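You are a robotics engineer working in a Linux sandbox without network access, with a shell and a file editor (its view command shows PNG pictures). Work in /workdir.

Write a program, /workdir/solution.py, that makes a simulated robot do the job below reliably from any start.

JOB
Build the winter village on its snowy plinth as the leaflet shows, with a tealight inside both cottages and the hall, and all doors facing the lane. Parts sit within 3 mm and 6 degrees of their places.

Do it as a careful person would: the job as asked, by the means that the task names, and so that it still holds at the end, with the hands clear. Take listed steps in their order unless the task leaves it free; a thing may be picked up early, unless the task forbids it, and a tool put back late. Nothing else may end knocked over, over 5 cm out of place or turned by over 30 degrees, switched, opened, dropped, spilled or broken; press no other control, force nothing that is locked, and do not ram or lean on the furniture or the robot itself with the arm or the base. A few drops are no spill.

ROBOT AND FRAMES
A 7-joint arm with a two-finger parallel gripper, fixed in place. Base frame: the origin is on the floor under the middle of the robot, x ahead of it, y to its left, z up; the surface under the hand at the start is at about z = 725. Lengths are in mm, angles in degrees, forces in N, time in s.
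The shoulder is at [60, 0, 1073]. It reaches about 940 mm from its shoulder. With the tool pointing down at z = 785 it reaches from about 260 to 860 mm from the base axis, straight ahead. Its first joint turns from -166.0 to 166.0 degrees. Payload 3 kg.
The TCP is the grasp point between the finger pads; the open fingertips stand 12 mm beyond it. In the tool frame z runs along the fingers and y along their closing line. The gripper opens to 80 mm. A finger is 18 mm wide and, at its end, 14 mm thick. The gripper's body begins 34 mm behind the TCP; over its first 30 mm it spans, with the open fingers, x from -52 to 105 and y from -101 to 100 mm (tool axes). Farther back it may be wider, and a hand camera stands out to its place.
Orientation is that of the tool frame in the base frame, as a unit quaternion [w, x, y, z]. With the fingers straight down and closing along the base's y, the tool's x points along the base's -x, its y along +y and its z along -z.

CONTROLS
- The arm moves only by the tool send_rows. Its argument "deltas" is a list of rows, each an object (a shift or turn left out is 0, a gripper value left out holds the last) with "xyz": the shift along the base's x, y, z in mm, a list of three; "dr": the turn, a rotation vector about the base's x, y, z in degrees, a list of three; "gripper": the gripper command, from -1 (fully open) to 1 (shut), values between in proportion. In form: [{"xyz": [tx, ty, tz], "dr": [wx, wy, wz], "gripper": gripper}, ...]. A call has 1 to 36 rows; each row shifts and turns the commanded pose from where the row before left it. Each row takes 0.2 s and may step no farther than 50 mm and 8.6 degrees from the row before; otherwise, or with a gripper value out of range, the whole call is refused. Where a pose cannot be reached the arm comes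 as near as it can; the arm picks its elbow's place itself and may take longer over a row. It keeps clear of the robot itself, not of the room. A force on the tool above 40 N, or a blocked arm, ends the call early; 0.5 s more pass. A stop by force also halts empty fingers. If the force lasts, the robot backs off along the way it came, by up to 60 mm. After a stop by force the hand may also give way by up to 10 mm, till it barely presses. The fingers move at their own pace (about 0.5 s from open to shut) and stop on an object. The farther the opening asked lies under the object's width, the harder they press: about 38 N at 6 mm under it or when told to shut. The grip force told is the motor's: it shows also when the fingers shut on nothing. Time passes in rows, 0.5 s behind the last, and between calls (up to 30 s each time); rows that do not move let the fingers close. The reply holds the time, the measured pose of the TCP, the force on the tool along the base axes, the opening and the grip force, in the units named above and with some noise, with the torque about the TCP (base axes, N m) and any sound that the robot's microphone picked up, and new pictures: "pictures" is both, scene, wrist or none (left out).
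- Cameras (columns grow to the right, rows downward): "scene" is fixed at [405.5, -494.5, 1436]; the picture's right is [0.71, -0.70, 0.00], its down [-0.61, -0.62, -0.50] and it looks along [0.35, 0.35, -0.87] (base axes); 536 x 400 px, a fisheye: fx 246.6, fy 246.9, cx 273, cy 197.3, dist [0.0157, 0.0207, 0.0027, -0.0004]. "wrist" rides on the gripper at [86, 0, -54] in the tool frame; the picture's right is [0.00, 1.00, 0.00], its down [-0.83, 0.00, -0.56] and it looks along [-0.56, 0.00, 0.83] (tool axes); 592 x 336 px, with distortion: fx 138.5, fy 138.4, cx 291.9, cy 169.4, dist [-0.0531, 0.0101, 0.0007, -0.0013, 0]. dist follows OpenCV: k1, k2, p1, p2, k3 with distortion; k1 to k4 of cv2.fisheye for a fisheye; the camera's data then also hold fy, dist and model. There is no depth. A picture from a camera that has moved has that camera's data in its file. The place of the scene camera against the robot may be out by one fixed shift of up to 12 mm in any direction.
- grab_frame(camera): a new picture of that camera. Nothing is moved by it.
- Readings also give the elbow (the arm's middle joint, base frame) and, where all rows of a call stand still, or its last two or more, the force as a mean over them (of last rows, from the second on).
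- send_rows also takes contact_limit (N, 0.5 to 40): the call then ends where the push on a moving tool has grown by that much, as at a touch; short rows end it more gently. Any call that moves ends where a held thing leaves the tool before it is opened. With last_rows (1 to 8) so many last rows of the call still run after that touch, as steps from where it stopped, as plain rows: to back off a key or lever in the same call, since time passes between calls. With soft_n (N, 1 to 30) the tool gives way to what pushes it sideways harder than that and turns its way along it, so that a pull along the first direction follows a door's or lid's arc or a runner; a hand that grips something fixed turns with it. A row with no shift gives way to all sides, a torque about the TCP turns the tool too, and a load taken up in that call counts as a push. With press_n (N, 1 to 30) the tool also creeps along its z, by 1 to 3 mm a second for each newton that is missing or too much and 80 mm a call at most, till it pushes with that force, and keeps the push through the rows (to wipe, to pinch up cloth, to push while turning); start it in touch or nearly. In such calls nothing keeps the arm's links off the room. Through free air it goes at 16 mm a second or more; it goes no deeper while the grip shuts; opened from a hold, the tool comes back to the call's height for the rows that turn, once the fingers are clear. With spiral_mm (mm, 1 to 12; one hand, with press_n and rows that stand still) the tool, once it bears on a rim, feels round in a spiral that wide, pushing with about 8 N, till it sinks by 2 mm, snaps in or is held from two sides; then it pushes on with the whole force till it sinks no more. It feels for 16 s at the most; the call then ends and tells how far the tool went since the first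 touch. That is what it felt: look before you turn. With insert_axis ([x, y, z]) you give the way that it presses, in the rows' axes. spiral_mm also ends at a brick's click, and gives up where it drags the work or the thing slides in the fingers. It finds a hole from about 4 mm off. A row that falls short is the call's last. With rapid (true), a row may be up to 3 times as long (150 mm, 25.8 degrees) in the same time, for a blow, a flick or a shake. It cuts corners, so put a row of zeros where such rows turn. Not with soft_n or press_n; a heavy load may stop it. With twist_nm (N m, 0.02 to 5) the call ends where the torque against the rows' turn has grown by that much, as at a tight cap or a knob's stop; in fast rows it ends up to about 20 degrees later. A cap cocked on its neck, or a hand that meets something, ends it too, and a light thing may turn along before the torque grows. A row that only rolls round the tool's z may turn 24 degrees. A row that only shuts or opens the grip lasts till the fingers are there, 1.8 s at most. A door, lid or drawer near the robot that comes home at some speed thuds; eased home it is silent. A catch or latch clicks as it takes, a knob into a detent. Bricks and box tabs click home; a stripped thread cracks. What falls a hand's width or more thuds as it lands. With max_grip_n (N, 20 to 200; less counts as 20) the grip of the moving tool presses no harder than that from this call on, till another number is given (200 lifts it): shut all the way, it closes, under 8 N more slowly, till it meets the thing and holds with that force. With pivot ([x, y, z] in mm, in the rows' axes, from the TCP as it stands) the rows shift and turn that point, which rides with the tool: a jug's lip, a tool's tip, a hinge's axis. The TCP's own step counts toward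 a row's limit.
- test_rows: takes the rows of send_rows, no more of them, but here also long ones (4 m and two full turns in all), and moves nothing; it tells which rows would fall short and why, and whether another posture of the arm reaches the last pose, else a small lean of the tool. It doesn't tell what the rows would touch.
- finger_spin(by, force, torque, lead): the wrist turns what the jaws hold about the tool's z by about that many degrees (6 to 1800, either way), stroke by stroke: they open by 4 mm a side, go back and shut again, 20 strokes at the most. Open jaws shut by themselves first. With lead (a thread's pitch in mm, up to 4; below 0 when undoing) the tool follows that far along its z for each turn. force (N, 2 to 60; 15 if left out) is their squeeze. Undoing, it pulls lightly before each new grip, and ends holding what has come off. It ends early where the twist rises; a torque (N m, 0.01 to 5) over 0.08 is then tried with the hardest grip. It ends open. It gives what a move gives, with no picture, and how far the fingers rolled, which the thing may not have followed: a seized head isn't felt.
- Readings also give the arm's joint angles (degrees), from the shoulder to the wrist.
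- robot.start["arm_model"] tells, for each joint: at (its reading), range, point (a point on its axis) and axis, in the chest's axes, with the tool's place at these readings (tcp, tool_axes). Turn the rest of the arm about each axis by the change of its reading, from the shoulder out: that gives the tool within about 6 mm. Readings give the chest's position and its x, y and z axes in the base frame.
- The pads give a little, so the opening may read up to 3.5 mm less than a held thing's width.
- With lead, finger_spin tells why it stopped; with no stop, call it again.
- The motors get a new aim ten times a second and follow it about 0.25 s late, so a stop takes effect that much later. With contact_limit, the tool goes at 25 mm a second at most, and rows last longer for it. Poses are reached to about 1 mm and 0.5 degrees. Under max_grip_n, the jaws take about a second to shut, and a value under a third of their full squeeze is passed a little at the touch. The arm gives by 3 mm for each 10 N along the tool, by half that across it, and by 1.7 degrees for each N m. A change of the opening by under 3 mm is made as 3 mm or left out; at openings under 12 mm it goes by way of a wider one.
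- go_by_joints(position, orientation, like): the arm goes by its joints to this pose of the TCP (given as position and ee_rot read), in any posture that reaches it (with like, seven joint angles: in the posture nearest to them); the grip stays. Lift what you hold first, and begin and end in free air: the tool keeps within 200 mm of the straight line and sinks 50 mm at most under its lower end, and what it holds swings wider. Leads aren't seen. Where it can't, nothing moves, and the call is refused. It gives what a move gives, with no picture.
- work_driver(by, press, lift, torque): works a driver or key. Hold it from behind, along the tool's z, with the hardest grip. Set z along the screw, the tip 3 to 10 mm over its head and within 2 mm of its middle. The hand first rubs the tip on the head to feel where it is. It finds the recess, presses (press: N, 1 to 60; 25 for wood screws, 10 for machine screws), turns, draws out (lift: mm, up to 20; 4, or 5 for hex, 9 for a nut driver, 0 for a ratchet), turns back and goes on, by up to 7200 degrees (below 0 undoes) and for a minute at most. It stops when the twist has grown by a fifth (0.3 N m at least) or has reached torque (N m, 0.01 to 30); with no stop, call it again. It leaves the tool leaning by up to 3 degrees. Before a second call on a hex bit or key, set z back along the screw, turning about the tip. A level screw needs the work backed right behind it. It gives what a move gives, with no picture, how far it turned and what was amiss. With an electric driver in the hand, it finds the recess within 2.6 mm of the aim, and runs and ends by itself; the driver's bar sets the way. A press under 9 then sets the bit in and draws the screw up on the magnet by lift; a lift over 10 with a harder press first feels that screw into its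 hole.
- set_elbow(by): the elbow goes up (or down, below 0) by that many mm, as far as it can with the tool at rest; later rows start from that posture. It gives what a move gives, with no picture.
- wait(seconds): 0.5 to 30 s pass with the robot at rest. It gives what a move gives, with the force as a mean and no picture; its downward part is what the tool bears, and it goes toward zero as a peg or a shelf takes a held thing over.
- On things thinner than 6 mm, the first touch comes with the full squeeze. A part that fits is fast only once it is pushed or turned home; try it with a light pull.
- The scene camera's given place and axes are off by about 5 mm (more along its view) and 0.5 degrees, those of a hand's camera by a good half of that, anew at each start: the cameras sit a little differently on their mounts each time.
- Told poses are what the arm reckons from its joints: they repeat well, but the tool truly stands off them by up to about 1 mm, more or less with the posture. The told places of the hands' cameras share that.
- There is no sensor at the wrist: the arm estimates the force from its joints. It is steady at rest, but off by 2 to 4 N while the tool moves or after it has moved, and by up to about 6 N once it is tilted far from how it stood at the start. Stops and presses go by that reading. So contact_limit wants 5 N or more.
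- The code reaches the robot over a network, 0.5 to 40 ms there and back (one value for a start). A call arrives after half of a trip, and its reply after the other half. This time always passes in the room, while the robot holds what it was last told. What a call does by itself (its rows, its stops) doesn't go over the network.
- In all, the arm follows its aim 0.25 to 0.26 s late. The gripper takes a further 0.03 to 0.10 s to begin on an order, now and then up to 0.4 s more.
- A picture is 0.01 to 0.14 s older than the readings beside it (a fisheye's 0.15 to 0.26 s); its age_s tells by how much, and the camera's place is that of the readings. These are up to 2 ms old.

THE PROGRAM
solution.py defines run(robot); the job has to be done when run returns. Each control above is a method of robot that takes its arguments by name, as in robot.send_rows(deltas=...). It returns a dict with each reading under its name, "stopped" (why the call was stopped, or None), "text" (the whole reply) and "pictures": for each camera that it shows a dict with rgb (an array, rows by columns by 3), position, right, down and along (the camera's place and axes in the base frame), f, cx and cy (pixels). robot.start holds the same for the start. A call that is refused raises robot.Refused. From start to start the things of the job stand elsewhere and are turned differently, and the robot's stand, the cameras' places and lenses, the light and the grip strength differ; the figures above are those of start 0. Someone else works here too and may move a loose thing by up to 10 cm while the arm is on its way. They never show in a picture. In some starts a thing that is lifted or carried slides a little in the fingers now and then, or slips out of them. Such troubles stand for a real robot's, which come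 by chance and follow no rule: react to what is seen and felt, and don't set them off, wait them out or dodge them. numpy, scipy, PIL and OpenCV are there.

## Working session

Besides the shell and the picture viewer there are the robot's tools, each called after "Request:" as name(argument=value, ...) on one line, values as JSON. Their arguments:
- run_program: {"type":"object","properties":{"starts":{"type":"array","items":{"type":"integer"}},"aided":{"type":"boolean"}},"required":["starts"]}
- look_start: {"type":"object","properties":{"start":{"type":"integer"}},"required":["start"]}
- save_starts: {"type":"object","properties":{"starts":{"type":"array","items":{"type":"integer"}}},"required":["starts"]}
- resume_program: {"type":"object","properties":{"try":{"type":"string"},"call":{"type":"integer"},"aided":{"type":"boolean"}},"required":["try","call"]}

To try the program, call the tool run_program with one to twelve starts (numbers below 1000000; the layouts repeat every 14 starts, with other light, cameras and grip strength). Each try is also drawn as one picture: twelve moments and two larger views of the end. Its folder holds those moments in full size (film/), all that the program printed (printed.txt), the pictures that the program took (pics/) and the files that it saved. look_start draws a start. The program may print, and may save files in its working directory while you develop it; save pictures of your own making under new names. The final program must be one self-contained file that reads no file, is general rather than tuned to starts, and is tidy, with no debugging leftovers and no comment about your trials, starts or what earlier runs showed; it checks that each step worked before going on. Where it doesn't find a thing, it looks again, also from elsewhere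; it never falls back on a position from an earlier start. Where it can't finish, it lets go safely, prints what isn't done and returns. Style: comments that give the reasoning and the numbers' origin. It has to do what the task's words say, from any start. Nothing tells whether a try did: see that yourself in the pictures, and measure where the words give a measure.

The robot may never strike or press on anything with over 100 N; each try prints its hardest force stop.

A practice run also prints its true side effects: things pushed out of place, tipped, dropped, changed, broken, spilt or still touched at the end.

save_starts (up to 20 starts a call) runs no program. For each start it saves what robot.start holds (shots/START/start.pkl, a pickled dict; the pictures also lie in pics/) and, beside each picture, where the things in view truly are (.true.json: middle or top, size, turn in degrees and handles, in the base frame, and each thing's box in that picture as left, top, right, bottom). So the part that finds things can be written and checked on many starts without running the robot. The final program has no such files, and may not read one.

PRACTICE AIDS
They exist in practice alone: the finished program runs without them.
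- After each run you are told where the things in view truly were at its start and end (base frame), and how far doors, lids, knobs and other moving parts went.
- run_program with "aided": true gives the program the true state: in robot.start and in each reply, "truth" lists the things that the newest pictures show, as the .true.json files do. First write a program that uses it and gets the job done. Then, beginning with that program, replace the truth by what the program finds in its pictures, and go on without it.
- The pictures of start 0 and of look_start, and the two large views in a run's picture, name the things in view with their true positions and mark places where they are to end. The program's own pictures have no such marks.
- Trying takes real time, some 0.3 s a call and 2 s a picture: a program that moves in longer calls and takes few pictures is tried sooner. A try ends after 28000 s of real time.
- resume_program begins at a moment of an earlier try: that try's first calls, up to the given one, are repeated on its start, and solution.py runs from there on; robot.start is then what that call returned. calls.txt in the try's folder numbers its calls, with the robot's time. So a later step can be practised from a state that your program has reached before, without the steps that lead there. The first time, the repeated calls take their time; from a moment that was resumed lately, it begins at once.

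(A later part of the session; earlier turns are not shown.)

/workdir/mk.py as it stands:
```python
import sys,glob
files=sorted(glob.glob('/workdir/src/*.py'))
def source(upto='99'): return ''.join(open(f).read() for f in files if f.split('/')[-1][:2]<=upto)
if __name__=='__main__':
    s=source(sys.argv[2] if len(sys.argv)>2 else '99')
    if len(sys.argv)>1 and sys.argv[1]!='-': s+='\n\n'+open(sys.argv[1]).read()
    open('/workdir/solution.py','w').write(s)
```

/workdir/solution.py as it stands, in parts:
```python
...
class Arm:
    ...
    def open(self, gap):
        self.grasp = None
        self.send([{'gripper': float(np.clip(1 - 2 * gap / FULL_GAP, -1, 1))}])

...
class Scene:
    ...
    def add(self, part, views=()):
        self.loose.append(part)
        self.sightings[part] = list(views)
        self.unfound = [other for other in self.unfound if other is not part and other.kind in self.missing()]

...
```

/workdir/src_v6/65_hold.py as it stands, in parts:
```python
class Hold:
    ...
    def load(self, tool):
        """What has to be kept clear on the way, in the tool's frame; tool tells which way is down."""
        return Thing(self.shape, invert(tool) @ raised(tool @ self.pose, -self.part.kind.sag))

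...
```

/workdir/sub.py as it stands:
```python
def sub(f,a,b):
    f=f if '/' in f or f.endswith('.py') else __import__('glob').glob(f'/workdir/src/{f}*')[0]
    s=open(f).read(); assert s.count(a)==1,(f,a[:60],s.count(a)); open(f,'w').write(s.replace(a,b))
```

Request:
run_program(starts=[92,93,94,95,96,97], aided=true)

```text
start 92: the program ran to its end; ended at 1774 s after 1015 calls; force stops 0; side effects: none; picture: runs/038_start92/film.png
truly, at the start (base frame, mm): snowy plinth middle [433.0, 250.0, 736.0], turned -40.0 degrees; battery tealight middle [599.0, 387.0, 743.0], turned -121.0 degrees; red cottage middle [822.0, 84.0, 756.0], turned 30.0 degrees; short snowy roof middle [678.0, 64.0, 754.0], turned -87.0 degrees; battery tealight middle [397.0, 584.0, 743.0], turned 179.0 degrees; cream church hall middle [167.0, 460.0, 756.0], turned -34.0 degrees; long snowy roof middle [279.0, 554.0, 755.0], turned -171.0 degrees; battery tealight middle [457.0, 451.0, 743.0], turned -149.0 degrees; blue cottage middle [362.0, 779.0, 756.0], turned 47.0 degrees; short snowy roof middle [692.0, -86.0, 754.0], turned -76.0 degrees; cream church tower middle [220.0, 631.0, 769.0], turned -51.0 degrees; brown belfry middle [47.0, 460.0, 744.0], turned 134.0 degrees; teal spire middle [39.0, 545.0, 756.0], turned 49.0 degrees; green wooden fir middle [754.0, -11.0, 762.0], turned 177.0 degrees; green wooden fir middle [814.0, 338.0, 762.0], turned 21.0 degrees; green wooden fir middle [675.0, 282.0, 762.0], turned -113.0 degrees
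truly, at the end (base frame, mm): snowy plinth middle [433.0, 250.0, 736.0], turned -40.0 degrees; red cottage middle [332.0, 387.0, 771.0], turned -40.0 degrees; short snowy roof middle [589.0, 174.0, 824.0], turned 140.0 degrees; cream church hall middle [491.0, 266.0, 771.0], turned -40.0 degrees; long snowy roof middle [491.0, 267.0, 825.0], turned 140.0 degrees; blue cottage middle [588.0, 174.0, 771.0], turned -40.0 degrees; short snowy roof middle [332.0, 387.0, 824.0], turned -40.0 degrees; cream church tower middle [418.0, 328.0, 784.0], turned -40.0 degrees; brown belfry middle [418.0, 329.0, 840.0], turned -40.0 degrees; teal spire middle [418.0, 329.0, 884.0], turned -40.0 degrees; green wooden fir middle [247.0, 324.0, 777.0], turned 152.0 degrees; green wooden fir middle [502.0, 166.0, 777.0], turned 139.0 degrees; green wooden fir middle [535.0, 84.0, 777.0], turned -153.0 degrees; black lamp post middle [302.0, 278.0, 777.0], turned 85.0 degrees; black lamp post middle [447.0, 150.0, 778.0], turned 92.0 degrees; brown picket fence middle [367.0, 225.0, 759.0], turned 140.0 degrees
Setback: it slipped in the fingers.
Seeking the tealight.
Setback: it slipped in the fingers.
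Seeking the red cottage.
Setback: it slipped in the fingers.
Seeking the short roof.
Seeking the short roof.
Setback: it slipped in the fingers.
Seeking the fir.
Seeking the fir.
Seeking the fir.
Seeking the fir.
{}
cpu 365 built 18 calls 1011 + 4

start 93: the program ran to its end; ended at 2624 s after 1443 calls; force stops 0; side effects: none; picture: runs/038_start93/film.png
truly, at the start (base frame, mm): snowy plinth middle [451.0, -15.0, 736.0], turned -92.0 degrees; battery tealight middle [648.0, 201.0, 743.0], turned 21.0 degrees; red cottage middle [359.0, -523.0, 756.0], turned 44.0 degrees; short snowy roof middle [476.0, -386.0, 754.0], turned 32.0 degrees; battery tealight middle [631.0, 110.0, 743.0], turned -13.0 degrees; cream church hall middle [334.0, 282.0, 756.0], turned -33.0 degrees; long snowy roof middle [673.0, 320.0, 755.0], turned 104.0 degrees; battery tealight middle [708.0, -336.0, 743.0], turned 121.0 degrees; blue cottage middle [471.0, 302.0, 756.0], turned -178.0 degrees; short snowy roof middle [695.0, -481.0, 754.0], turned -168.0 degrees; cream church tower middle [328.0, 414.0, 769.0], turned -91.0 degrees; brown belfry middle [372.0, 506.0, 744.0], turned -94.0 degrees; teal spire middle [458.0, 463.0, 756.0], turned -50.0 degrees; green wooden fir middle [763.0, -264.0, 762.0], turned 92.0 degrees; green wooden fir middle [302.0, -194.0, 762.0], turned -178.0 degrees; green wooden fir middle [366.0, -437.0, 762.0], turned -161.0 degrees
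truly, at the end (base frame, mm): snowy plinth middle [451.0, -15.0, 736.0], turned -92.0 degrees; red cottage middle [498.0, 148.0, 771.0], turned -92.0 degrees; short snowy roof middle [499.0, 149.0, 824.0], turned 88.0 degrees; cream church hall middle [501.0, -50.0, 771.0], turned -92.0 degrees; long snowy roof middle [501.0, -50.0, 825.0], turned 88.0 degrees; blue cottage middle [485.0, -185.0, 771.0], turned -92.0 degrees; short snowy roof middle [485.0, -185.0, 824.0], turned -92.0 degrees; cream church tower middle [504.0, 45.0, 784.0], turned -92.0 degrees; brown belfry middle [504.0, 45.0, 840.0], turned -92.0 degrees; teal spire middle [505.0, 46.0, 884.0], turned -3.0 degrees; green wooden fir middle [382.0, -197.0, 777.0], turned 61.0 degrees; green wooden fir middle [427.0, -122.0, 777.0], turned -131.0 degrees; green wooden fir middle [396.0, 177.0, 777.0], turned -178.0 degrees; black lamp post middle [394.0, 106.0, 777.0], turned 39.0 degrees; black lamp post middle [380.0, -87.0, 777.0], turned 162.0 degrees; brown picket fence middle [391.0, 23.0, 759.0], turned -92.0 degrees
Setback: it slipped in the fingers.
Seeking the tealight.
Setback: it slipped in the fingers.
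Seeking the tealight.
Setback: it slipped in the fingers.
Seeking the tealight.
Setback: parts have been moved.
Seeking the fence.
Setback: parts have been moved.
Seeking the short roof.
Setback: it slipped in the fingers.
Seeking the blue cottage.
Setback: the hand met something.
Seeking the tower.
Setback: it slipped in the fingers.
Seeking the belfry.
Seeking the belfry.
Seeking the belfry.
Setback: it slipped in the fingers.
Seeking the fence.
Seeking the fence.
Seeking the fence.
Seeking the fence.
Setback: it slipped in the fingers.
Seeking the blue cottage.
Seeking the fence.
Setback: it slipped in the fingers.
Seeking the lamp.
Setback: it slipped in the fingers.
Seeking the fir.
Setback: it slipped in the fingers.
Seeking the fir.
Seeking the fir.
{}
cpu 551 built 18 calls 1435 + 8

start 94: the program ran to its end; ended at 2249 s after 1220 calls; force stops 2, the hardest at 42 N; side effects: none; picture: runs/038_start94/film.png
truly, at the start (base frame, mm): snowy plinth middle [372.0, 381.0, 736.0], turned -40.0 degrees; battery tealight middle [217.0, 737.0, 743.0], turned -3.0 degrees; red cottage middle [799.0, 72.0, 756.0], turned -43.0 degrees; short snowy roof middle [646.0, 31.0, 754.0], turned 113.0 degrees; battery tealight middle [701.0, 302.0, 743.0], turned -142.0 degrees; cream church hall middle [60.0, 519.0, 756.0], turned -39.0 degrees; long snowy roof middle [149.0, 646.0, 755.0], turned -30.0 degrees; battery tealight middle [389.0, 605.0, 743.0], turned -15.0 degrees; blue cottage middle [-15.0, 607.0, 756.0], turned -79.0 degrees; short snowy roof middle [500.0, 118.0, 754.0], turned -47.0 degrees; cream church tower middle [8.0, 467.0, 769.0], turned -140.0 degrees; brown belfry middle [120.0, 792.0, 744.0], turned 28.0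 degrees; teal spire middle [345.0, 813.0, 756.0], turned 129.0 degrees; green wooden fir middle [398.0, 130.0, 762.0], turned -42.0 degrees; green wooden fir middle [770.0, 233.0, 762.0], turned -95.0 degrees; green wooden fir middle [574.0, 82.0, 762.0], turned 135.0 degrees
truly, at the end (base frame, mm): snowy plinth middle [372.0, 379.0, 736.0], turned -40.0 degrees; red cottage middle [270.0, 514.0, 771.0], turned -40.0 degrees; short snowy roof middle [270.0, 515.0, 824.0], turned 140.0 degrees; cream church hall middle [430.0, 396.0, 771.0], turned -40.0 degrees; long snowy roof middle [430.0, 396.0, 825.0], turned -40.0 degrees; blue cottage middle [527.0, 303.0, 771.0], turned -40.0 degrees; short snowy roof middle [527.0, 302.0, 824.0], turned -40.0 degrees; cream church tower middle [356.0, 458.0, 784.0], turned -40.0 degrees; brown belfry middle [356.0, 458.0, 840.0], turned -40.0 degrees; teal spire middle [355.0, 457.0, 884.0], turned -130.0 degrees; green wooden fir middle [474.0, 214.0, 777.0], turned 8.0 degrees; green wooden fir middle [186.0, 453.0, 777.0], turned -135.0 degrees; green wooden fir middle [443.0, 295.0, 777.0], turned -132.0 degrees; black lamp post middle [387.0, 278.0, 777.0], turned -127.0 degrees; black lamp post middle [242.0, 406.0, 777.0], turned -143.0 degrees; brown picket fence middle [306.0, 353.0, 759.0], turned -40.0 degrees
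Setback: it slipped in the fingers.
Seeking the tealight.
Setback: it slipped in the fingers.
Seeking the tealight.
Setback: the hand met something.
Seeking the red cottage.
Setback: parts have been moved.
Seeking the long roof.
Setback: it slipped in the fingers.
Seeking the hall.
Setback: the hand met something.
Seeking the blue cottage.
Setback: it slipped in the fingers.
Seeking the long roof.
Setback: it slipped in the fingers.
Seeking the short roof.
Setback: the hand met something.
Seeking the tower.
Setback: it slipped in the fingers.
Seeking the spire.
Setback: it has turned in the fingers.
Seeking the spire.
Seeking the spire.
Setback: it slipped in the fingers.
Seeking the spire.
Setback: it has turned in the fingers.
Seeking the spire.
Setback: it has turned in the fingers.
Seeking the spire.
Setback: it slipped in the fingers.
Seeking the fir.
{}
cpu 551 built 18 calls 1210 + 10

start 95: the program ran to its end; ended at 2236 s after 1246 calls; force stops 0; side effects: none; picture: runs/038_start95/film.png
truly, at the start (base frame, mm): snowy plinth middle [440.0, 286.0, 736.0], turned 132.0 degrees; battery tealight middle [410.0, 716.0, 743.0], turned -133.0 degrees; red cottage middle [671.0, 93.0, 756.0], turned 30.0 degrees; short snowy roof middle [733.0, -46.0, 754.0], turned -10.0 degrees; battery tealight middle [359.0, 603.0, 743.0], turned -39.0 degrees; cream church hall middle [56.0, 485.0, 756.0], turned 46.0 degrees; long snowy roof middle [194.0, 527.0, 755.0], turned -34.0 degrees; battery tealight middle [566.0, 436.0, 743.0], turned 104.0 degrees; blue cottage middle [271.0, 618.0, 756.0], turned -45.0 degrees; short snowy roof middle [617.0, -13.0, 754.0], turned -52.0 degrees; cream church tower middle [221.0, 711.0,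 769.0], turned -53.0 degrees; brown belfry middle [130.0, 663.0, 744.0], turned -126.0 degrees; teal spire middle [69.0, 751.0, 756.0], turned -176.0 degrees; green wooden fir middle [641.0, -98.0, 762.0], turned -179.0 degrees; green wooden fir middle [444.0, 62.0, 762.0], turned -93.0 degrees; green wooden fir middle [684.0, 284.0, 762.0], turned 146.0 degrees
truly, at the end (base frame, mm): snowy plinth middle [440.0, 286.0, 736.0], turned 132.0 degrees; red cottage middle [520.0, 137.0, 771.0], turned 132.0 degrees; short snowy roof middle [521.0, 137.0, 824.0], turned -48.0 degrees; cream church hall middle [380.0, 277.0, 771.0], turned 132.0 degrees; long snowy roof middle [380.0, 277.0, 825.0], turned -49.0 degrees; blue cottage middle [298.0, 384.0, 771.0], turned 132.0 degrees; short snowy roof middle [298.0, 384.0, 824.0], turned -48.0 degrees; cream church tower middle [444.0, 206.0, 784.0], turned 132.0 degrees; brown belfry middle [445.0, 206.0, 840.0], turned 132.0 degrees; teal spire middle [445.0, 205.0, 884.0], turned -48.0 degrees; green wooden fir middle [612.0, 186.0, 777.0], turned -62.0 degrees; green wooden fir middle [362.0, 465.0, 777.0], turned 144.0 degrees; green wooden fir middle [382.0, 380.0, 777.0], turned 97.0 degrees; black lamp post middle [565.0, 239.0, 777.0], turned 138.0 degrees; black lamp post middle [440.0, 387.0, 777.0], turned 1.0 degrees; brown picket fence middle [510.0, 301.0, 759.0], turned -48.0 degrees
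Setback: it slipped in the fingers.
Seeking the tealight.
Seeking the tealight.
Setback: it is not between the fingers.
Seeking the tealight.
Setback: it slipped in the fingers.
Seeking the tealight.
Setback: it slipped in the fingers.
Seeking the red cottage.
Seeking the red cottage.
Setback: it slipped in the fingers.
Seeking the short roof.
Seeking the lamp.
Seeking the short roof.
Setback: it slipped in the fingers.
Seeking the tower.
Seeking the tower.
Seeking the tower.
Setback: it slipped in the fingers.
Seeking the belfry.
Setback: it slipped in the fingers.
Seeking the spire.
Seeking the spire.
Setback: it slipped in the fingers.
Seeking the fir.
{}
cpu 495 built 18 calls 1238 + 8

start 96: the program ran to its end; ended at 2212 s after 1177 calls; force stops 0; side effects: none; picture: runs/038_start96/film.png
truly, at the start (base frame, mm): snowy plinth middle [467.0, 111.0, 736.0], turned -90.0 degrees; battery tealight middle [646.0, 333.0, 743.0], turned -31.0 degrees; red cottage middle [575.0, -377.0, 756.0], turned 141.0 degrees; short snowy roof middle [358.0, -190.0, 754.0], turned 179.0 degrees; battery tealight middle [519.0, -247.0, 743.0], turned -141.0 degrees; cream church hall middle [697.0, 426.0, 756.0], turned 160.0 degrees; long snowy roof middle [397.0, 436.0, 755.0], turned -103.0 degrees; battery tealight middle [605.0, 70.0, 743.0], turned 4.0 degrees; blue cottage middle [517.0, 444.0, 756.0], turned -98.0 degrees; short snowy roof middle [388.0, -425.0, 754.0], turned 21.0 degrees; cream church tower middle [383.0, 567.0, 769.0], turned -75.0 degrees; brown belfry middle [543.0, 580.0, 744.0], turned -41.0 degrees; teal spire middle [289.0, 244.0, 756.0], turned 100.0 degrees; green wooden fir middle [281.0, -103.0, 762.0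], turned 178.0 degrees; green wooden fir middle [624.0, -145.0, 762.0], turned 3.0 degrees; green wooden fir middle [367.0, -324.0, 762.0], turned -121.0 degrees
truly, at the end (base frame, mm): snowy plinth middle [467.0, 111.0, 736.0], turned -90.0 degrees; red cottage middle [508.0, 275.0, 771.0], turned -90.0 degrees; short snowy roof middle [506.0, -58.0, 824.0], turned 89.0 degrees; cream church hall middle [518.0, 76.0, 771.0], turned -91.0 degrees; long snowy roof middle [518.0, 76.0, 825.0], turned -91.0 degrees; blue cottage middle [506.0, -58.0, 771.0], turned -91.0 degrees; short snowy roof middle [508.0, 274.0, 824.0], turned -90.0 degrees; cream church tower middle [518.0, 172.0, 784.0], turned -91.0 degrees; brown belfry middle [518.0, 172.0, 840.0], turned 89.0 degrees; teal spire middle [519.0, 171.0, 884.0], turned 89.0 degrees; green wooden fir middle [404.0, -74.0, 777.0], turned 132.0 degrees; green wooden fir middle [446.0, 3.0, 777.0], turned 63.0 degrees; green wooden fir middle [407.0, 301.0, 777.0], turned -151.0 degrees; black lamp post middle [399.0, 35.0, 777.0], turned -140.0 degrees; black lamp post middle [406.0, 229.0, 777.0], turned 8.0 degrees; brown picket fence middle [406.0, 146.0, 759.0], turned 89.0 degrees
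Setback: it slipped in the fingers.
Seeking the tealight.
Seeking the tealight.
Setback: it slipped in the fingers.
Seeking the tealight.
Setback: it slipped in the fingers.
Seeking the red cottage.
Setback: it slipped in the fingers.
Seeking the hall.
Setback: it slipped in the fingers.
Seeking the short roof.
Setback: it slipped in the fingers.
Seeking the long roof.
Setback: it slipped in the fingers.
Seeking the belfry.
Seeking the belfry.
Setback: a pose is out of reach.
Setback: it slipped in the fingers.
Seeking the lamp.
Seeking the lamp.
{}
cpu 602 built 18 calls 1169 + 8

start 97: the program ran to its end; ended at 1436 s after 811 calls; force stops 0; side effects: none; picture: runs/038_start97/film.png
truly, at the start (base frame, mm): snowy plinth middle [467.0, 246.0, 736.0], turned -45.0 degrees; battery tealight middle [300.0, 514.0, 743.0], turned 52.0 degrees; red cottage middle [709.0, -92.0, 756.0], turned 152.0 degrees; short snowy roof middle [655.0, 299.0, 754.0], turned -131.0 degrees; battery tealight middle [421.0, 638.0, 743.0], turned -87.0 degrees; cream church hall middle [192.0, 445.0, 756.0], turned -122.0 degrees; long snowy roof middle [252.0, 727.0, 755.0], turned -7.0 degrees; battery tealight middle [555.0, 404.0, 743.0], turned 41.0 degrees; blue cottage middle [219.0, 271.0, 756.0], turned -154.0 degrees; short snowy roof middle [864.0, 14.0, 754.0], turned 67.0 degrees; cream church tower middle [153.0, 345.0, 769.0], turned 56.0 degrees; brown belfry middle [331.0, 580.0, 744.0], turned 140.0 degrees; teal spire middle [94.0, 518.0, 756.0], turned 169.0 degrees; green wooden fir middle [721.0, 57.0, 762.0], turned 110.0 degrees; green wooden fir middle [495.0, -23.0, 762.0], turned -44.0 degrees; green wooden fir middle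 [773.0, -144.0, 762.0], turned -103.0 degrees
truly, at the end (base frame, mm): snowy plinth middle [467.0, 246.0, 736.0], turned -45.0 degrees; red cottage middle [379.0, 391.0, 771.0], turned -45.0 degrees; short snowy roof middle [378.0, 391.0, 824.0], turned -45.0 degrees; cream church hall middle [527.0, 258.0, 771.0], turned -45.0 degrees; long snowy roof middle [527.0, 258.0, 825.0], turned -45.0 degrees; blue cottage middle [614.0, 156.0, 771.0], turned -45.0 degrees; short snowy roof middle [614.0, 157.0, 824.0], turned 135.0 degrees; cream church tower middle [458.0, 326.0, 784.0], turned -45.0 degrees; brown belfry middle [458.0, 325.0, 840.0], turned 45.0 degrees; teal spire middle [458.0, 325.0, 884.0], turned 45.0 degrees; green wooden fir middle [555.0, 71.0, 777.0], turned 169.0 degrees; green wooden fir middle [289.0, 337.0, 777.0], turned -74.0 degrees; green wooden fir middle [529.0, 156.0, 777.0], turned -103.0 degrees; black lamp post middle [340.0, 285.0, 777.0], turned 123.0 degrees; black lamp post middle [472.0, 145.0, 778.0], turned 85.0 degrees; brown picket fence middle [398.0, 227.0, 759.0], turned -45.0 degrees
Setback: the hand met something.
Seeking the hall.
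Setback: it is not between the fingers.
Seeking the hall.
Setback: it slipped in the fingers.
Seeking the short roof.
Seeking the short roof.
Setback: it slipped in the fingers.
Seeking the long roof.
{}
cpu 305 built 18 calls 808 + 3
```

```bash
cd /workdir && python ev.py 038 | cut -c1-600
```

```text
== 038_start92 22 | last:  INSPECTED call 1008 t 1761.2 18

DROP tealight@103; !it slipped in the fingers@104; lost tealight@104 e46 t0/0; seek tealight@123 m0.88 e1 t1/0; 
DROP red cottage@159; !it slipped in the fingers@160; lost red cottage@160 e64 t0/8; seek red cottage@178 m1.02 e1 t172/8; 
DROP short roof@324; !it slipped in the fingers@325; lost short roof@325 e158 t0/116; seek short roof@343 m0.7 e1 t116/116; seek short roof@358 m0.82 e2 t115/116; aside@380 t57; seek short roof@396 m1.1 e1 t0/0; aside@520 t0; 
DROP fir@659; !it slipped in the fingers@660; lost fir@660 e65 t0/101; seek fir@676 m1.08 e1 t101/101; aside@694 t0; aside@712 t0; aside@735 t0; aside@756 t0; aside@774 t101; seek fir@790 m1.14 e2 t101/101; aside@878 t101; seek fir@894 m1.13 e1 t101/101; aside@917 t23; seek fir@934 m1.2 e2 t0/0
== 038_start93 22 | last:  INSPECTED call 1432 t 2612.9 18

DROP tealight@56; !it slipped in the fingers@57; lost tealight@57 e90 t0/118; seek tealight@74 m0.98 e2 t124/118; !it slipped in the fingers@86; !it slipped in the fingers@87; lost tealight@87 e136 t118/0; seek tealight@106 m0.99 e0 t1/0; seek tealight@121 m1.09 e0 t1/0; 
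DROP tealight@133; !it slipped in the fingers@134; lost tealight@134 e47 t0/0; seek tealight@154 m0.78 e1 t1/0; lost fence@185; !parts have been moved@185; seek fence@201 m0.75; lost short roof@251 e66 t0/0; !parts have been moved@251; seek short roof@266 m1.2 e1 t0/0; 
DROP blue cottage@340; !it slipped in the fingers@341; lost blue cottage@341 e66 t0/24; seek blue cottage@359 m0.93 e2 t27/24; aside@382 t0; 
DROP tower@509; !the hand met something@510; aside@517 t0; seek tower@536 m1.33 e0 t0/0; 
DROP belfry@575; !it slipped in the fingers@576; lost belfry@576 e125 t0/90; seek belfry@592 m1.05 e1 t89/90; aside@618 t89; seek belfry@633 m1.11 e0 t90/90; aside@653 t14; seek belfry@670 m1.34 e1 t0/0; 
DROP fence@729; !it slipped in the fingers@730; lost fence@730; seek fence@750 m1.04; seek fence@764 m1.03; lost fence@767; seek fence@785 m1.06; lost fence@791; seek fence@809 m1.01; aside@829 t0; aside@846 t0; lost fence@849; seek fence@869 m1.05; !it slipped in the fingers@886; lost blue cottage@886 e69 t0/0; seek blue cottage@901 m1.04 e0 t179/0; aside@964 t0; aside@982 t0; aside@1005 t24; seek fence@1020 m0.7; aside@1086 t0; slid lamp@1129 3. e2 t0/2; slid lamp@1132 3. e1 t0/2; 
DROP lamp@1153; !it slipped in the fingers@1154; lost lamp@1154 e94 t0/0; seek lamp@1174 m1.0; 
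DROP fir@1238; !it slipped in the fingers@1239; lost fir@1239 e119 t0/101; seek fir@1257 m0.85 e2 t103/101; seek fir@1274 m0.98 e1 t102/101; !it slipped in the fingers@1290; lost fir@1290 e16 t100/102; seek fir@1308 m1.1 e1 t101/101; aside@1341 t10; seek fir@1356 m1.16 e2 t0/0
== 038_start94 18 | last:  INSPECTED call 1207 t 2230.3 18

DROP tealight@56; !it slipped in the fingers@57; FORCE@62; aside@64 t0; seek tealight@79 m0.49 e24 t143/0; seek tealight@96 m0.63 e6 t6/0; spiral@118; 
DROP tealight@118; !it slipped in the fingers@119; !it slipped in the fingers@120; lost tealight@120 e62 t1/13; seek tealight@137 m0.9 e1 t10/13; 
DROP red cottage@223; !the hand met something@224; aside@230 t0; seek red cottage@246 m1.08 e0 t0/0; lost long roof@278 e71 t0/0; !parts have been moved@278; seek long roof@295 m1.14 e1 t0/0; 
DROP hall@309; !it slipped in the fingers@310; lost hall@310 e34 t0/0; seek hall@327 m1.08 e1 t180/0; 
DROP blue cottage@368; !the hand met something@369; !it slipped in the fingers@370; lost blue cottage@370 e44 t0/0; seek blue cottage@385 m1.02 e0 t179/0; aside@427 t0; aside@445 t0; 
DROP long roof@487; !it slipped in the fingers@488; lost long roof@488 e88 t0/0; seek long roof@504 m0.44 e4 t11/0; seek long roof@517 m0.38 e6 t13/0; seek long roof@544 m0.73 e1 t1/0; seek long roof@558 m0.72 e1 t0/0; 
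DROP short roof@591; !it slipped in the fingers@592; lost short roof@592 e163 t0/0; seek short roof@613 m1.26 e0 t0/0; seek short roof@627 m1.08 e1 t1/0; 
DROP tower@670; !the hand met something@671; aside@678 t0; seek tower@696 m1.25 e0 t180/0; 
DROP spire@763; !it slipped in the fingers@764; lost spire@764; seek spire@782 m0.93 e2 t113/114; seek spire@797 m0.97 e1 t113/114; !it has turned in the fingers@812; aside@818 t53; seek spire@838 m1.04 e2 t113/114; aside@860 t43; seek spire@878 m1.05 e1 t0/0; !it slipped in the fingers@890; !it slipped in the fingers@891; lost spire@891 e112 t0/0; seek spire@909 m1.0 e2 t1/0; !it has turned in the fingers@927; aside@934 t0; seek spire@953 m1.04 e2 t1/0; !it has turned in the fingers@968; aside@975 t0; seek spire@994 m1.13 e2 t0/0; 
DROP fir@1122; !it slipped in the fingers@1123; lost fir@1123 e65 t0/0; seek fir@1141 m1.0 e2 t0/0
== 038_start95 20 | last:  INSPECTED call 1233 t 2218.8 18

DROP tealight@81; !it slipped in the fingers@82; lost tealight@82 e70 t0/90; seek tealight@99 m1.03 e1 t90/90; aside@121 t47; seek tealight@136 m1.11 e1 t0/0; !it is not between the fingers@169; lost tealight@171 e95 t0/0; seek tealight@187 m1.06 e1 t0/0; aside@205 t0; aside@233 t0; 
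DROP tealight@245; !it slipped in the fingers@246; lost tealight@246 e49 t0/0; seek tealight@265 m0.82 e1 t1/0; 
DROP red cottage@303; !it slipped in the fingers@304; lost red cottage@304 e118 t0/78; seek red cottage@320 m1.1 e1 t79/78; seek red cottage@332 m1.09 e1 t77/78; aside@365 t7; seek red cottage@382 m1.19 e1 t0/0; 
DROP short roof@493; !it slipped in the fingers@494; lost short roof@494 e221 t0/116; lost lamp@510; seek short roof@510 m1.06 e1 t113/116; seek short roof@524 m0.94 e1 t115/116; seek lamp@539 m1.12; aside@562 t34; seek short roof@578 m1.2 e1 t0/0; 
DROP tower@666; !it slipped in the fingers@667; lost tower@667 e45 t0/90; seek tower@687 m1.2 e1 t90/90; aside@706 t90; seek tower@721 m1.35 e1 t90/90; aside@741 t10; seek tower@758 m1.37 e1 t180/0; 
DROP belfry@796; !it slipped in the fingers@797; lost belfry@797 e104 t0/0; seek belfry@812 m1.07 e0 t1/0; 
DROP spire@849; !it slipped in the fingers@850; lost spire@850 e153 t0/114; seek spire@866 m1.14 e2 t114/114; aside@884 t0; aside@902 t0; aside@920 t44; seek spire@936 m1.15 e1 t1/0; 
DROP fir@1162; !it slipped in the fingers@1163; !it slipped in the fingers@1164; lost fir@1164 e36 t0/0; seek fir@1179 m1.17 e2 t0/0
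== 038_start96 21 | last:  INSPECTED call 1166 t 2201.4 18

DROP tealight@82; !it slipped in the fingers@83; lost tealight@83 e52 t0/90; seek tealight@101 m1.12 e1 t90/90; aside@130 t14; seek tealight@147 m1.09 e1 t1/0; 
DROP tealight@159; !it slipped in the fingers@160; lost tealight@160 e33 t0/0; seek tealight@182 m1.01 e1 t2/0; 
DROP red cottage@255; !it slipped in the fingers@256; lost red cottage@256 e43 t0/0; seek red cottage@271 m1.08 e1 t180/0; 
DROP hall@317; !it slipped in the fingers@318; lost hall@318 e54 t0/1; seek hall@334 m1.23 e0 t179/1; 
DROP short roof@396; !it slipped in the fingers@397; lost short roof@397 e36 t0/0; seek short roof@414 m0.36 e50 t172/0; seek short roof@427 m0.42 e46 t54/0; seek short roof@439 m0.54 e33 t51/0; seek short roof@465 m0.45 e17 t16/0; seek short roof@485 m0.9 e1 t0/0; 
DROP long roof@519; !it slipped in the fingers@520; lost long roof@520 e50 t0/0; seek long roof@541 m0.93 e0 t1/0; 
DROP belfry@633; !it slipped in the fingers@634; lost belfry@634 e51 t0/90; seek belfry@651 m1.05 e1 t89/90; aside@668 t0; aside@687 t43; seek belfry@705 m1.18 e0 t44/45; aside@749 t0; short@820; !a pose is out of reach@832; 
DROP lamp@869; !it slipped in the fingers@870; lost lamp@870; seek lamp@890 m0.38; seek lamp@904 m0.48; seek lamp@922 m0.92; aside@940 t0; aside@958 t0; aside@976 t7; seek lamp@992 m1.11
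== 038_start97 19 | last:  INSPECTED call 805 t 1422.7 18

DROP hall@171; !the hand met something@172; aside@180 t0; seek hall@194 m1.24 e1 t180/0; !it is not between the fingers@205; lost hall@207 e88 t0/0; seek hall@225 m1.24 e1 t180/0; 
DROP short roof@294; !it slipped in the fingers@295; lost short roof@295 e149 t0/116; seek short roof@312 m0.64 e1 t118/116; seek short roof@326 m0.72 e1 t116/116; aside@345 t0; aside@368 t35; seek short roof@385 m1.24 e0 t0/0; 
DROP long roof@451; !it slipped in the fingers@452; lost long roof@452 e179 t0/0; seek long roof@469 m1.26 e0 t0/0; seek long roof@484 m1.09 e1 t0/0; aside@525 t0
```

```bash
cd /workdir && python mk.py - && python -c "import solution" && tail -5 solution.py && grep -c "Spy\|pickle\|open(" solution.py; grep -n "passed its limit\|blocked\|since the first touch" runs/038_start94/debug.txt | cut -c1-330; sed -n 2,16p runs/038_start94/debug.txt | cut -c1-200; python t27.py 038_start94 54 66 t | cut -c1-170
```

```text
def run(robot):
    undone = Builder(robot).build()
    for name, reason in undone.items():
        print(f'Not done: {name} ({reason}).')
6
6:   [ 62 send_rows t 131.7 stopped in row 23: the force on the tool passed its limit at 40 N (the [] [641.1, 190.4, 737.3] [0.3, -0.9, 1.1] 3.8 ]
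14:   [ 118 send_rows t 251.4  ['the tool went since the first touch: [-1.4, -2.4, -1.5]'] [270.4, 515.5, 760.7] [-2.2, -5.8, 11.2] 36.5 ]
 pick tealight call 55 t 111.6 merit 0.33 lean 0 h 19 gap 36.5 of 38 err [-0.4  1.6  0.2] yaw 0.0 tilt 0/0
DROP tealight 4 call 56
   [ 57 send_rows t 119.1 dropped on purpose [] [400.0, 443.5, 791.8] [1.3, 0.1, 0.7] 3.8 ]
SETBACK it slipped in the fingers call 57 t 119.1 [400.0, 443.5, 791.8] 3.8
   [ 62 send_rows t 131.7 stopped in row 23: the force on the tool passed its limit at 40 N (the [] [641.1, 190.4, 737.3] [0.3, -0.9, 1.1] 3.8 ]
  FOUND tealight [640.6 190.8 742.9] call 64 t 134.3 no truth
  LOST tealight [640.6 190.8 742.9] call 64 t 134.3 no truth
 ASIDE call 64 t 134.3 [640.6 190.8 724.9] tilt 0
  SOUGHT tealight call 79 t 156.5 4 [432.4 412.3 763.4] merit 0.49 err [ 20.4 -11.7   5.4] yaw 0.0 tilt 143/0
  SOUGHT tealight call 96 t 189.3 4 [410.5 424.6 763.9] merit 0.63 err [-1.5  0.6  5.9] yaw 0.0 tilt 6/0
  FOUND tealight [410.5 424.6 763.9] call 96 t 189.3 err [-1.5  0.6  5.9] yaw 0.0 tilt 6/0
 pick tealight call 107 t 219.1 merit 0.33 lean 0 h 19 gap 36.8 of 38 err [-1.4  0.8  6.2] yaw 0.0 tilt 7/0
   [ 118 send_rows t 251.4  ['the tool went since the first touch: [-1.4, -2.4, -1.5]'] [270.4, 515.5, 760.7] [-2.2, -5.8, 11.2] 36.5 ]
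DROP tealight 2 call 118
   [ 119 send_rows t 254.2 dropped on purpose [] [272.0, 517.9, 777.7] [2.0, -1.4, 1.8] 5.2 ]
54 send 1   110.8 [700.7, 302.6, 744.5] 75 [0.6, 0.4, 2.2] 36.5 34.1 
55 send 1 PIC  111.6 [700.7, 302.6, 744.5] 75 [0.5, 0.3, 2.2] 36.5 34.1 
56 send 12   116.3 [487.0, 406.8, 782.0] 31 [1.9, 0.0, 1.7] 36.5 33.5 
57 send 1   119.1 [400.0, 443.5, 791.8] 14 [1.3, 0.1, 0.7] 3.8 0.0 dropped on purpose
58 send 8   122.8 [503.7, 335.1, 811.2] 14 [1.0, -0.2, 1.4] 3.8 0.0 
59 send 8   125.0 [641.3, 190.2, 793.1] 14 [0.7, 0.9, 1.7] 3.8 0.1 
60 send 1  12.0 125.7 [641.2, 190.2, 793.3] 14 [0.5, 0.7, 1.6] 3.8 0.0 
61 send 1 PIC  126.4 [641.3, 190.1, 793.4] 14 [0.8, 0.7, 1.6] 3.8 0.2 
62 send 23  6.0 131.7 [641.1, 190.4, 737.3] 14 [0.3, -0.9, 1.1] 3.8 0.2 stopped in row 23: the force on the tool passed its limit at
63 send 1   132.6 [641.2, 190.5, 737.2] 14 [0.4, -0.9, 1.2] 49.6 0.1 
64 send 6   134.3 [641.3, 190.1, 844.0] 14 [1.8, 0.0, 0.5] 49.6 0.1 
65 send 1   135.2 [641.6, 190.3, 844.5] 14 [1.3, -0.3, 1.1] 79.8 0.0 
66 send 13   138.4 [641.6, 190.8, 853.2] -62 [0.3, -0.6, 1.0] 79.8 0.1 
```

View /workdir/v/a.png

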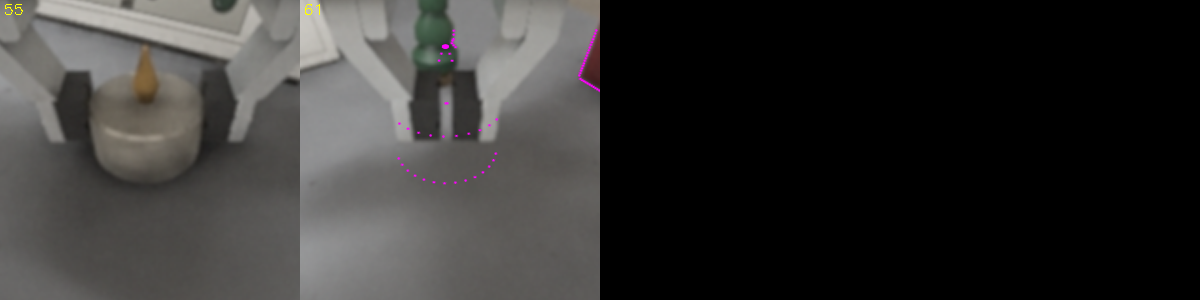

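```bash
cd /workdir && cat > t66.py <<'EOF'
import glob,re,pickle
for d in sorted(glob.glob('runs/02[6-9]*')+glob.glob('runs/03[0-478]*')):
    try: L=open(d+'/debug.txt').read().split('\n')
    except Exception: continue
    want={}
    for j,l in enumerate(L):
        m=re.match(r'SETBACK it slipped in the fingers call (\d+) .* (\S+)$',l)
        if m:
            inj=any(x.startswith('DROP') for x in L[max(j-2,0):j])
            if float(m[2])>2 or not inj: want[int(m[1])]=inj
    if not want: continue
    f=open(d+'/log.pkl','rb'); pickle.load(f); R={}; i=0
    while i<=max(want)+1:
        try: n,k,r=pickle.load(f)
        except Exception: break
        i+=1; R[i]=(r['finger_gap'],r['finger_force'])
    print(d[5:],'; '.join(f"{'inj' if v else 'nat'}@{c} {R.get(c-1)}>{R.get(c)}>{R.get(c+1)}" for c,v in want.items())[:420])
EOF
python t66.py
```

```text
026_start30 nat@280 (15.6, 23.1)>(0.0, 18.4)>(28.0, 0.1); nat@1078 (19.6, 22.9)>(0.0, 18.5)>(32.0, 0.1); nat@1108 (19.6, 22.6)>(0.0, 17.7)>(32.0, 0.1)
026_start35 nat@146 (75.5, 36.1)>(0.0, 28.2)>(79.5, 0.0); nat@628 (75.5, 35.9)>(0.0, 28.1)>(79.8, 0.1)
029_start42 nat@227 (15.6, 42.7)>(0.0, 32.4)>(28.1, 0.2)
029_start44 nat@112 (36.8, 39.4)>(0.0, 31.0)>(49.6, 0.0); nat@562 (19.7, 40.5)>(0.0, 31.2)>(31.9, 0.0)
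029_start48 nat@294 (15.6, 37.1)>(0.0, 28.6)>(27.9, 0.1)
030_start50 inj@77 (36.9, 39.4)>(6.8, 39.4)>(6.8, 38.9)
030_start54 nat@89 (36.8, 26.1)>(0.0, 19.0)>(49.8, 0.0); nat@172 (36.8, 25.9)>(0.0, 18.6)>(49.5, 0.0)
031_start58 nat@85 (36.8, 36.9)>(6.9, 37.2)>(6.7, 36.5)
034_start52 nat@164 (3.6, 36.0)>(0.0, 27.2)>(16.0, 0.0)
034_start63 nat@65 (37.1, 24.8)>(1.3, 25.0)>(49.6, 0.0); nat@987 (19.8, 25.2)>(0.0, 18.4)>(32.0, 0.0)
034_start71 nat@224 (40.2, 34.8)>(0.0, 27.2)>(52.5, 0.0); nat@493 (37.4, 35.2)>(0.0, 23.7)>(49.7, 0.1)
037_start87 inj@90 (36.8, 36.6)>(7.4, 36.1)>(7.4, 35.6)
038_start93 nat@86 (36.8, 31.3)>(26.9, 0.1)>(0.0, 24.2); nat@87 (26.9, 0.1)>(0.0, 24.2)>(49.6, 0.1); nat@886 (75.5, 30.6)>(0.0, 24.0)>(80.0, 0.1); nat@1290 (19.5, 30.8)>(0.0, 24.1)>(32.0, 0.0)
038_start94 inj@57 (36.5, 33.5)>(3.8, 0.0)>(3.8, 0.0); inj@119 (36.5, 33.8)>(5.2, 34.2)>(0.0, 26.4); nat@120 (5.2, 34.2)>(0.0, 26.4)>(50.2, 0.0); nat@370 (57.1, 33.6)>(0.0, 26.1)>(69.9, 0.1); nat@890 (40.6, 34.3)>(14.2, 33.7)>(0.0, 26.7); nat@891 (14.2, 33.7)>(0.0, 26.7)>(53.1, 0.0)
038_start95 inj@1163 (19.8, 25.9)>(6.9, 26.2)>(0.0, 20.2); nat@1164 (6.9, 26.2)>(0.0, 20.2)>(32.0, 0.0)
```

```bash
cd /workdir && python - <<'EOF'
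from sub import sub
sub('50', """            self.grasp = self.gap if self.gap > 2 else None     # it may still hang on by a thinner piece
""", """            # Fingers that press without being shut still have it by a thinner piece.
            self.grasp = self.gap if self.gap > 2 and reply['finger_force'] > 10 else None
""")
EOF
python mk.py - && python -c "import solution" && rm -rf src_v7 && cp -r src src_v7
awk 'length>120' solution.py; python - <<'EOF'
import ast,re
s=open('/workdir/solution.py').read(); t=ast.parse(s)
names=set()
for n in ast.walk(t):
    if isinstance(n,(ast.FunctionDef,ast.ClassDef)): names.add(n.name)
for n in t.body:
    if isinstance(n,ast.Assign):
        for x in ast.walk(n.targets[0]):
            if isinstance(x,ast.Name): names.add(x.id)
    if isinstance(n,(ast.Import,ast.ImportFrom)):
        for a in n.names: names.add(a.asname or a.name)
print('used once:',[n for n in names if len(re.findall(r'\b'+n+r'\b',s))<2 and not n.startswith('__')])
print('file access:',re.findall(r'(?<![.\w])(?<!def )open\(|pickle|truth\b|imread|imwrite|np\.load',s))
EOF
grep -n -i "trial\b.*#\|#.*\btri\(al\|ed\|es\)\b\|#.*\bstart [0-9]\|#.*\bruns\? [0-9]\|debug\|TODO" solution.py; grep -n "truth" solution.py; grep -n "print(" solution.py; wc -l solution.py
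```

```text
used once: []
file access: ['truth']
170:        """How far points lie outside (a little short of the truth beyond edges and corners)."""
342:    def footprint(self, colour):
866:            outline, heights = kind.footprint(colour)
2127:            print(f'Seeking the {lost.kind.name}.')
2501:                print(f'Setback: {setback}.')
2521:        print(f'Not done: {name} ({reason}).')
2521 solution.py
```

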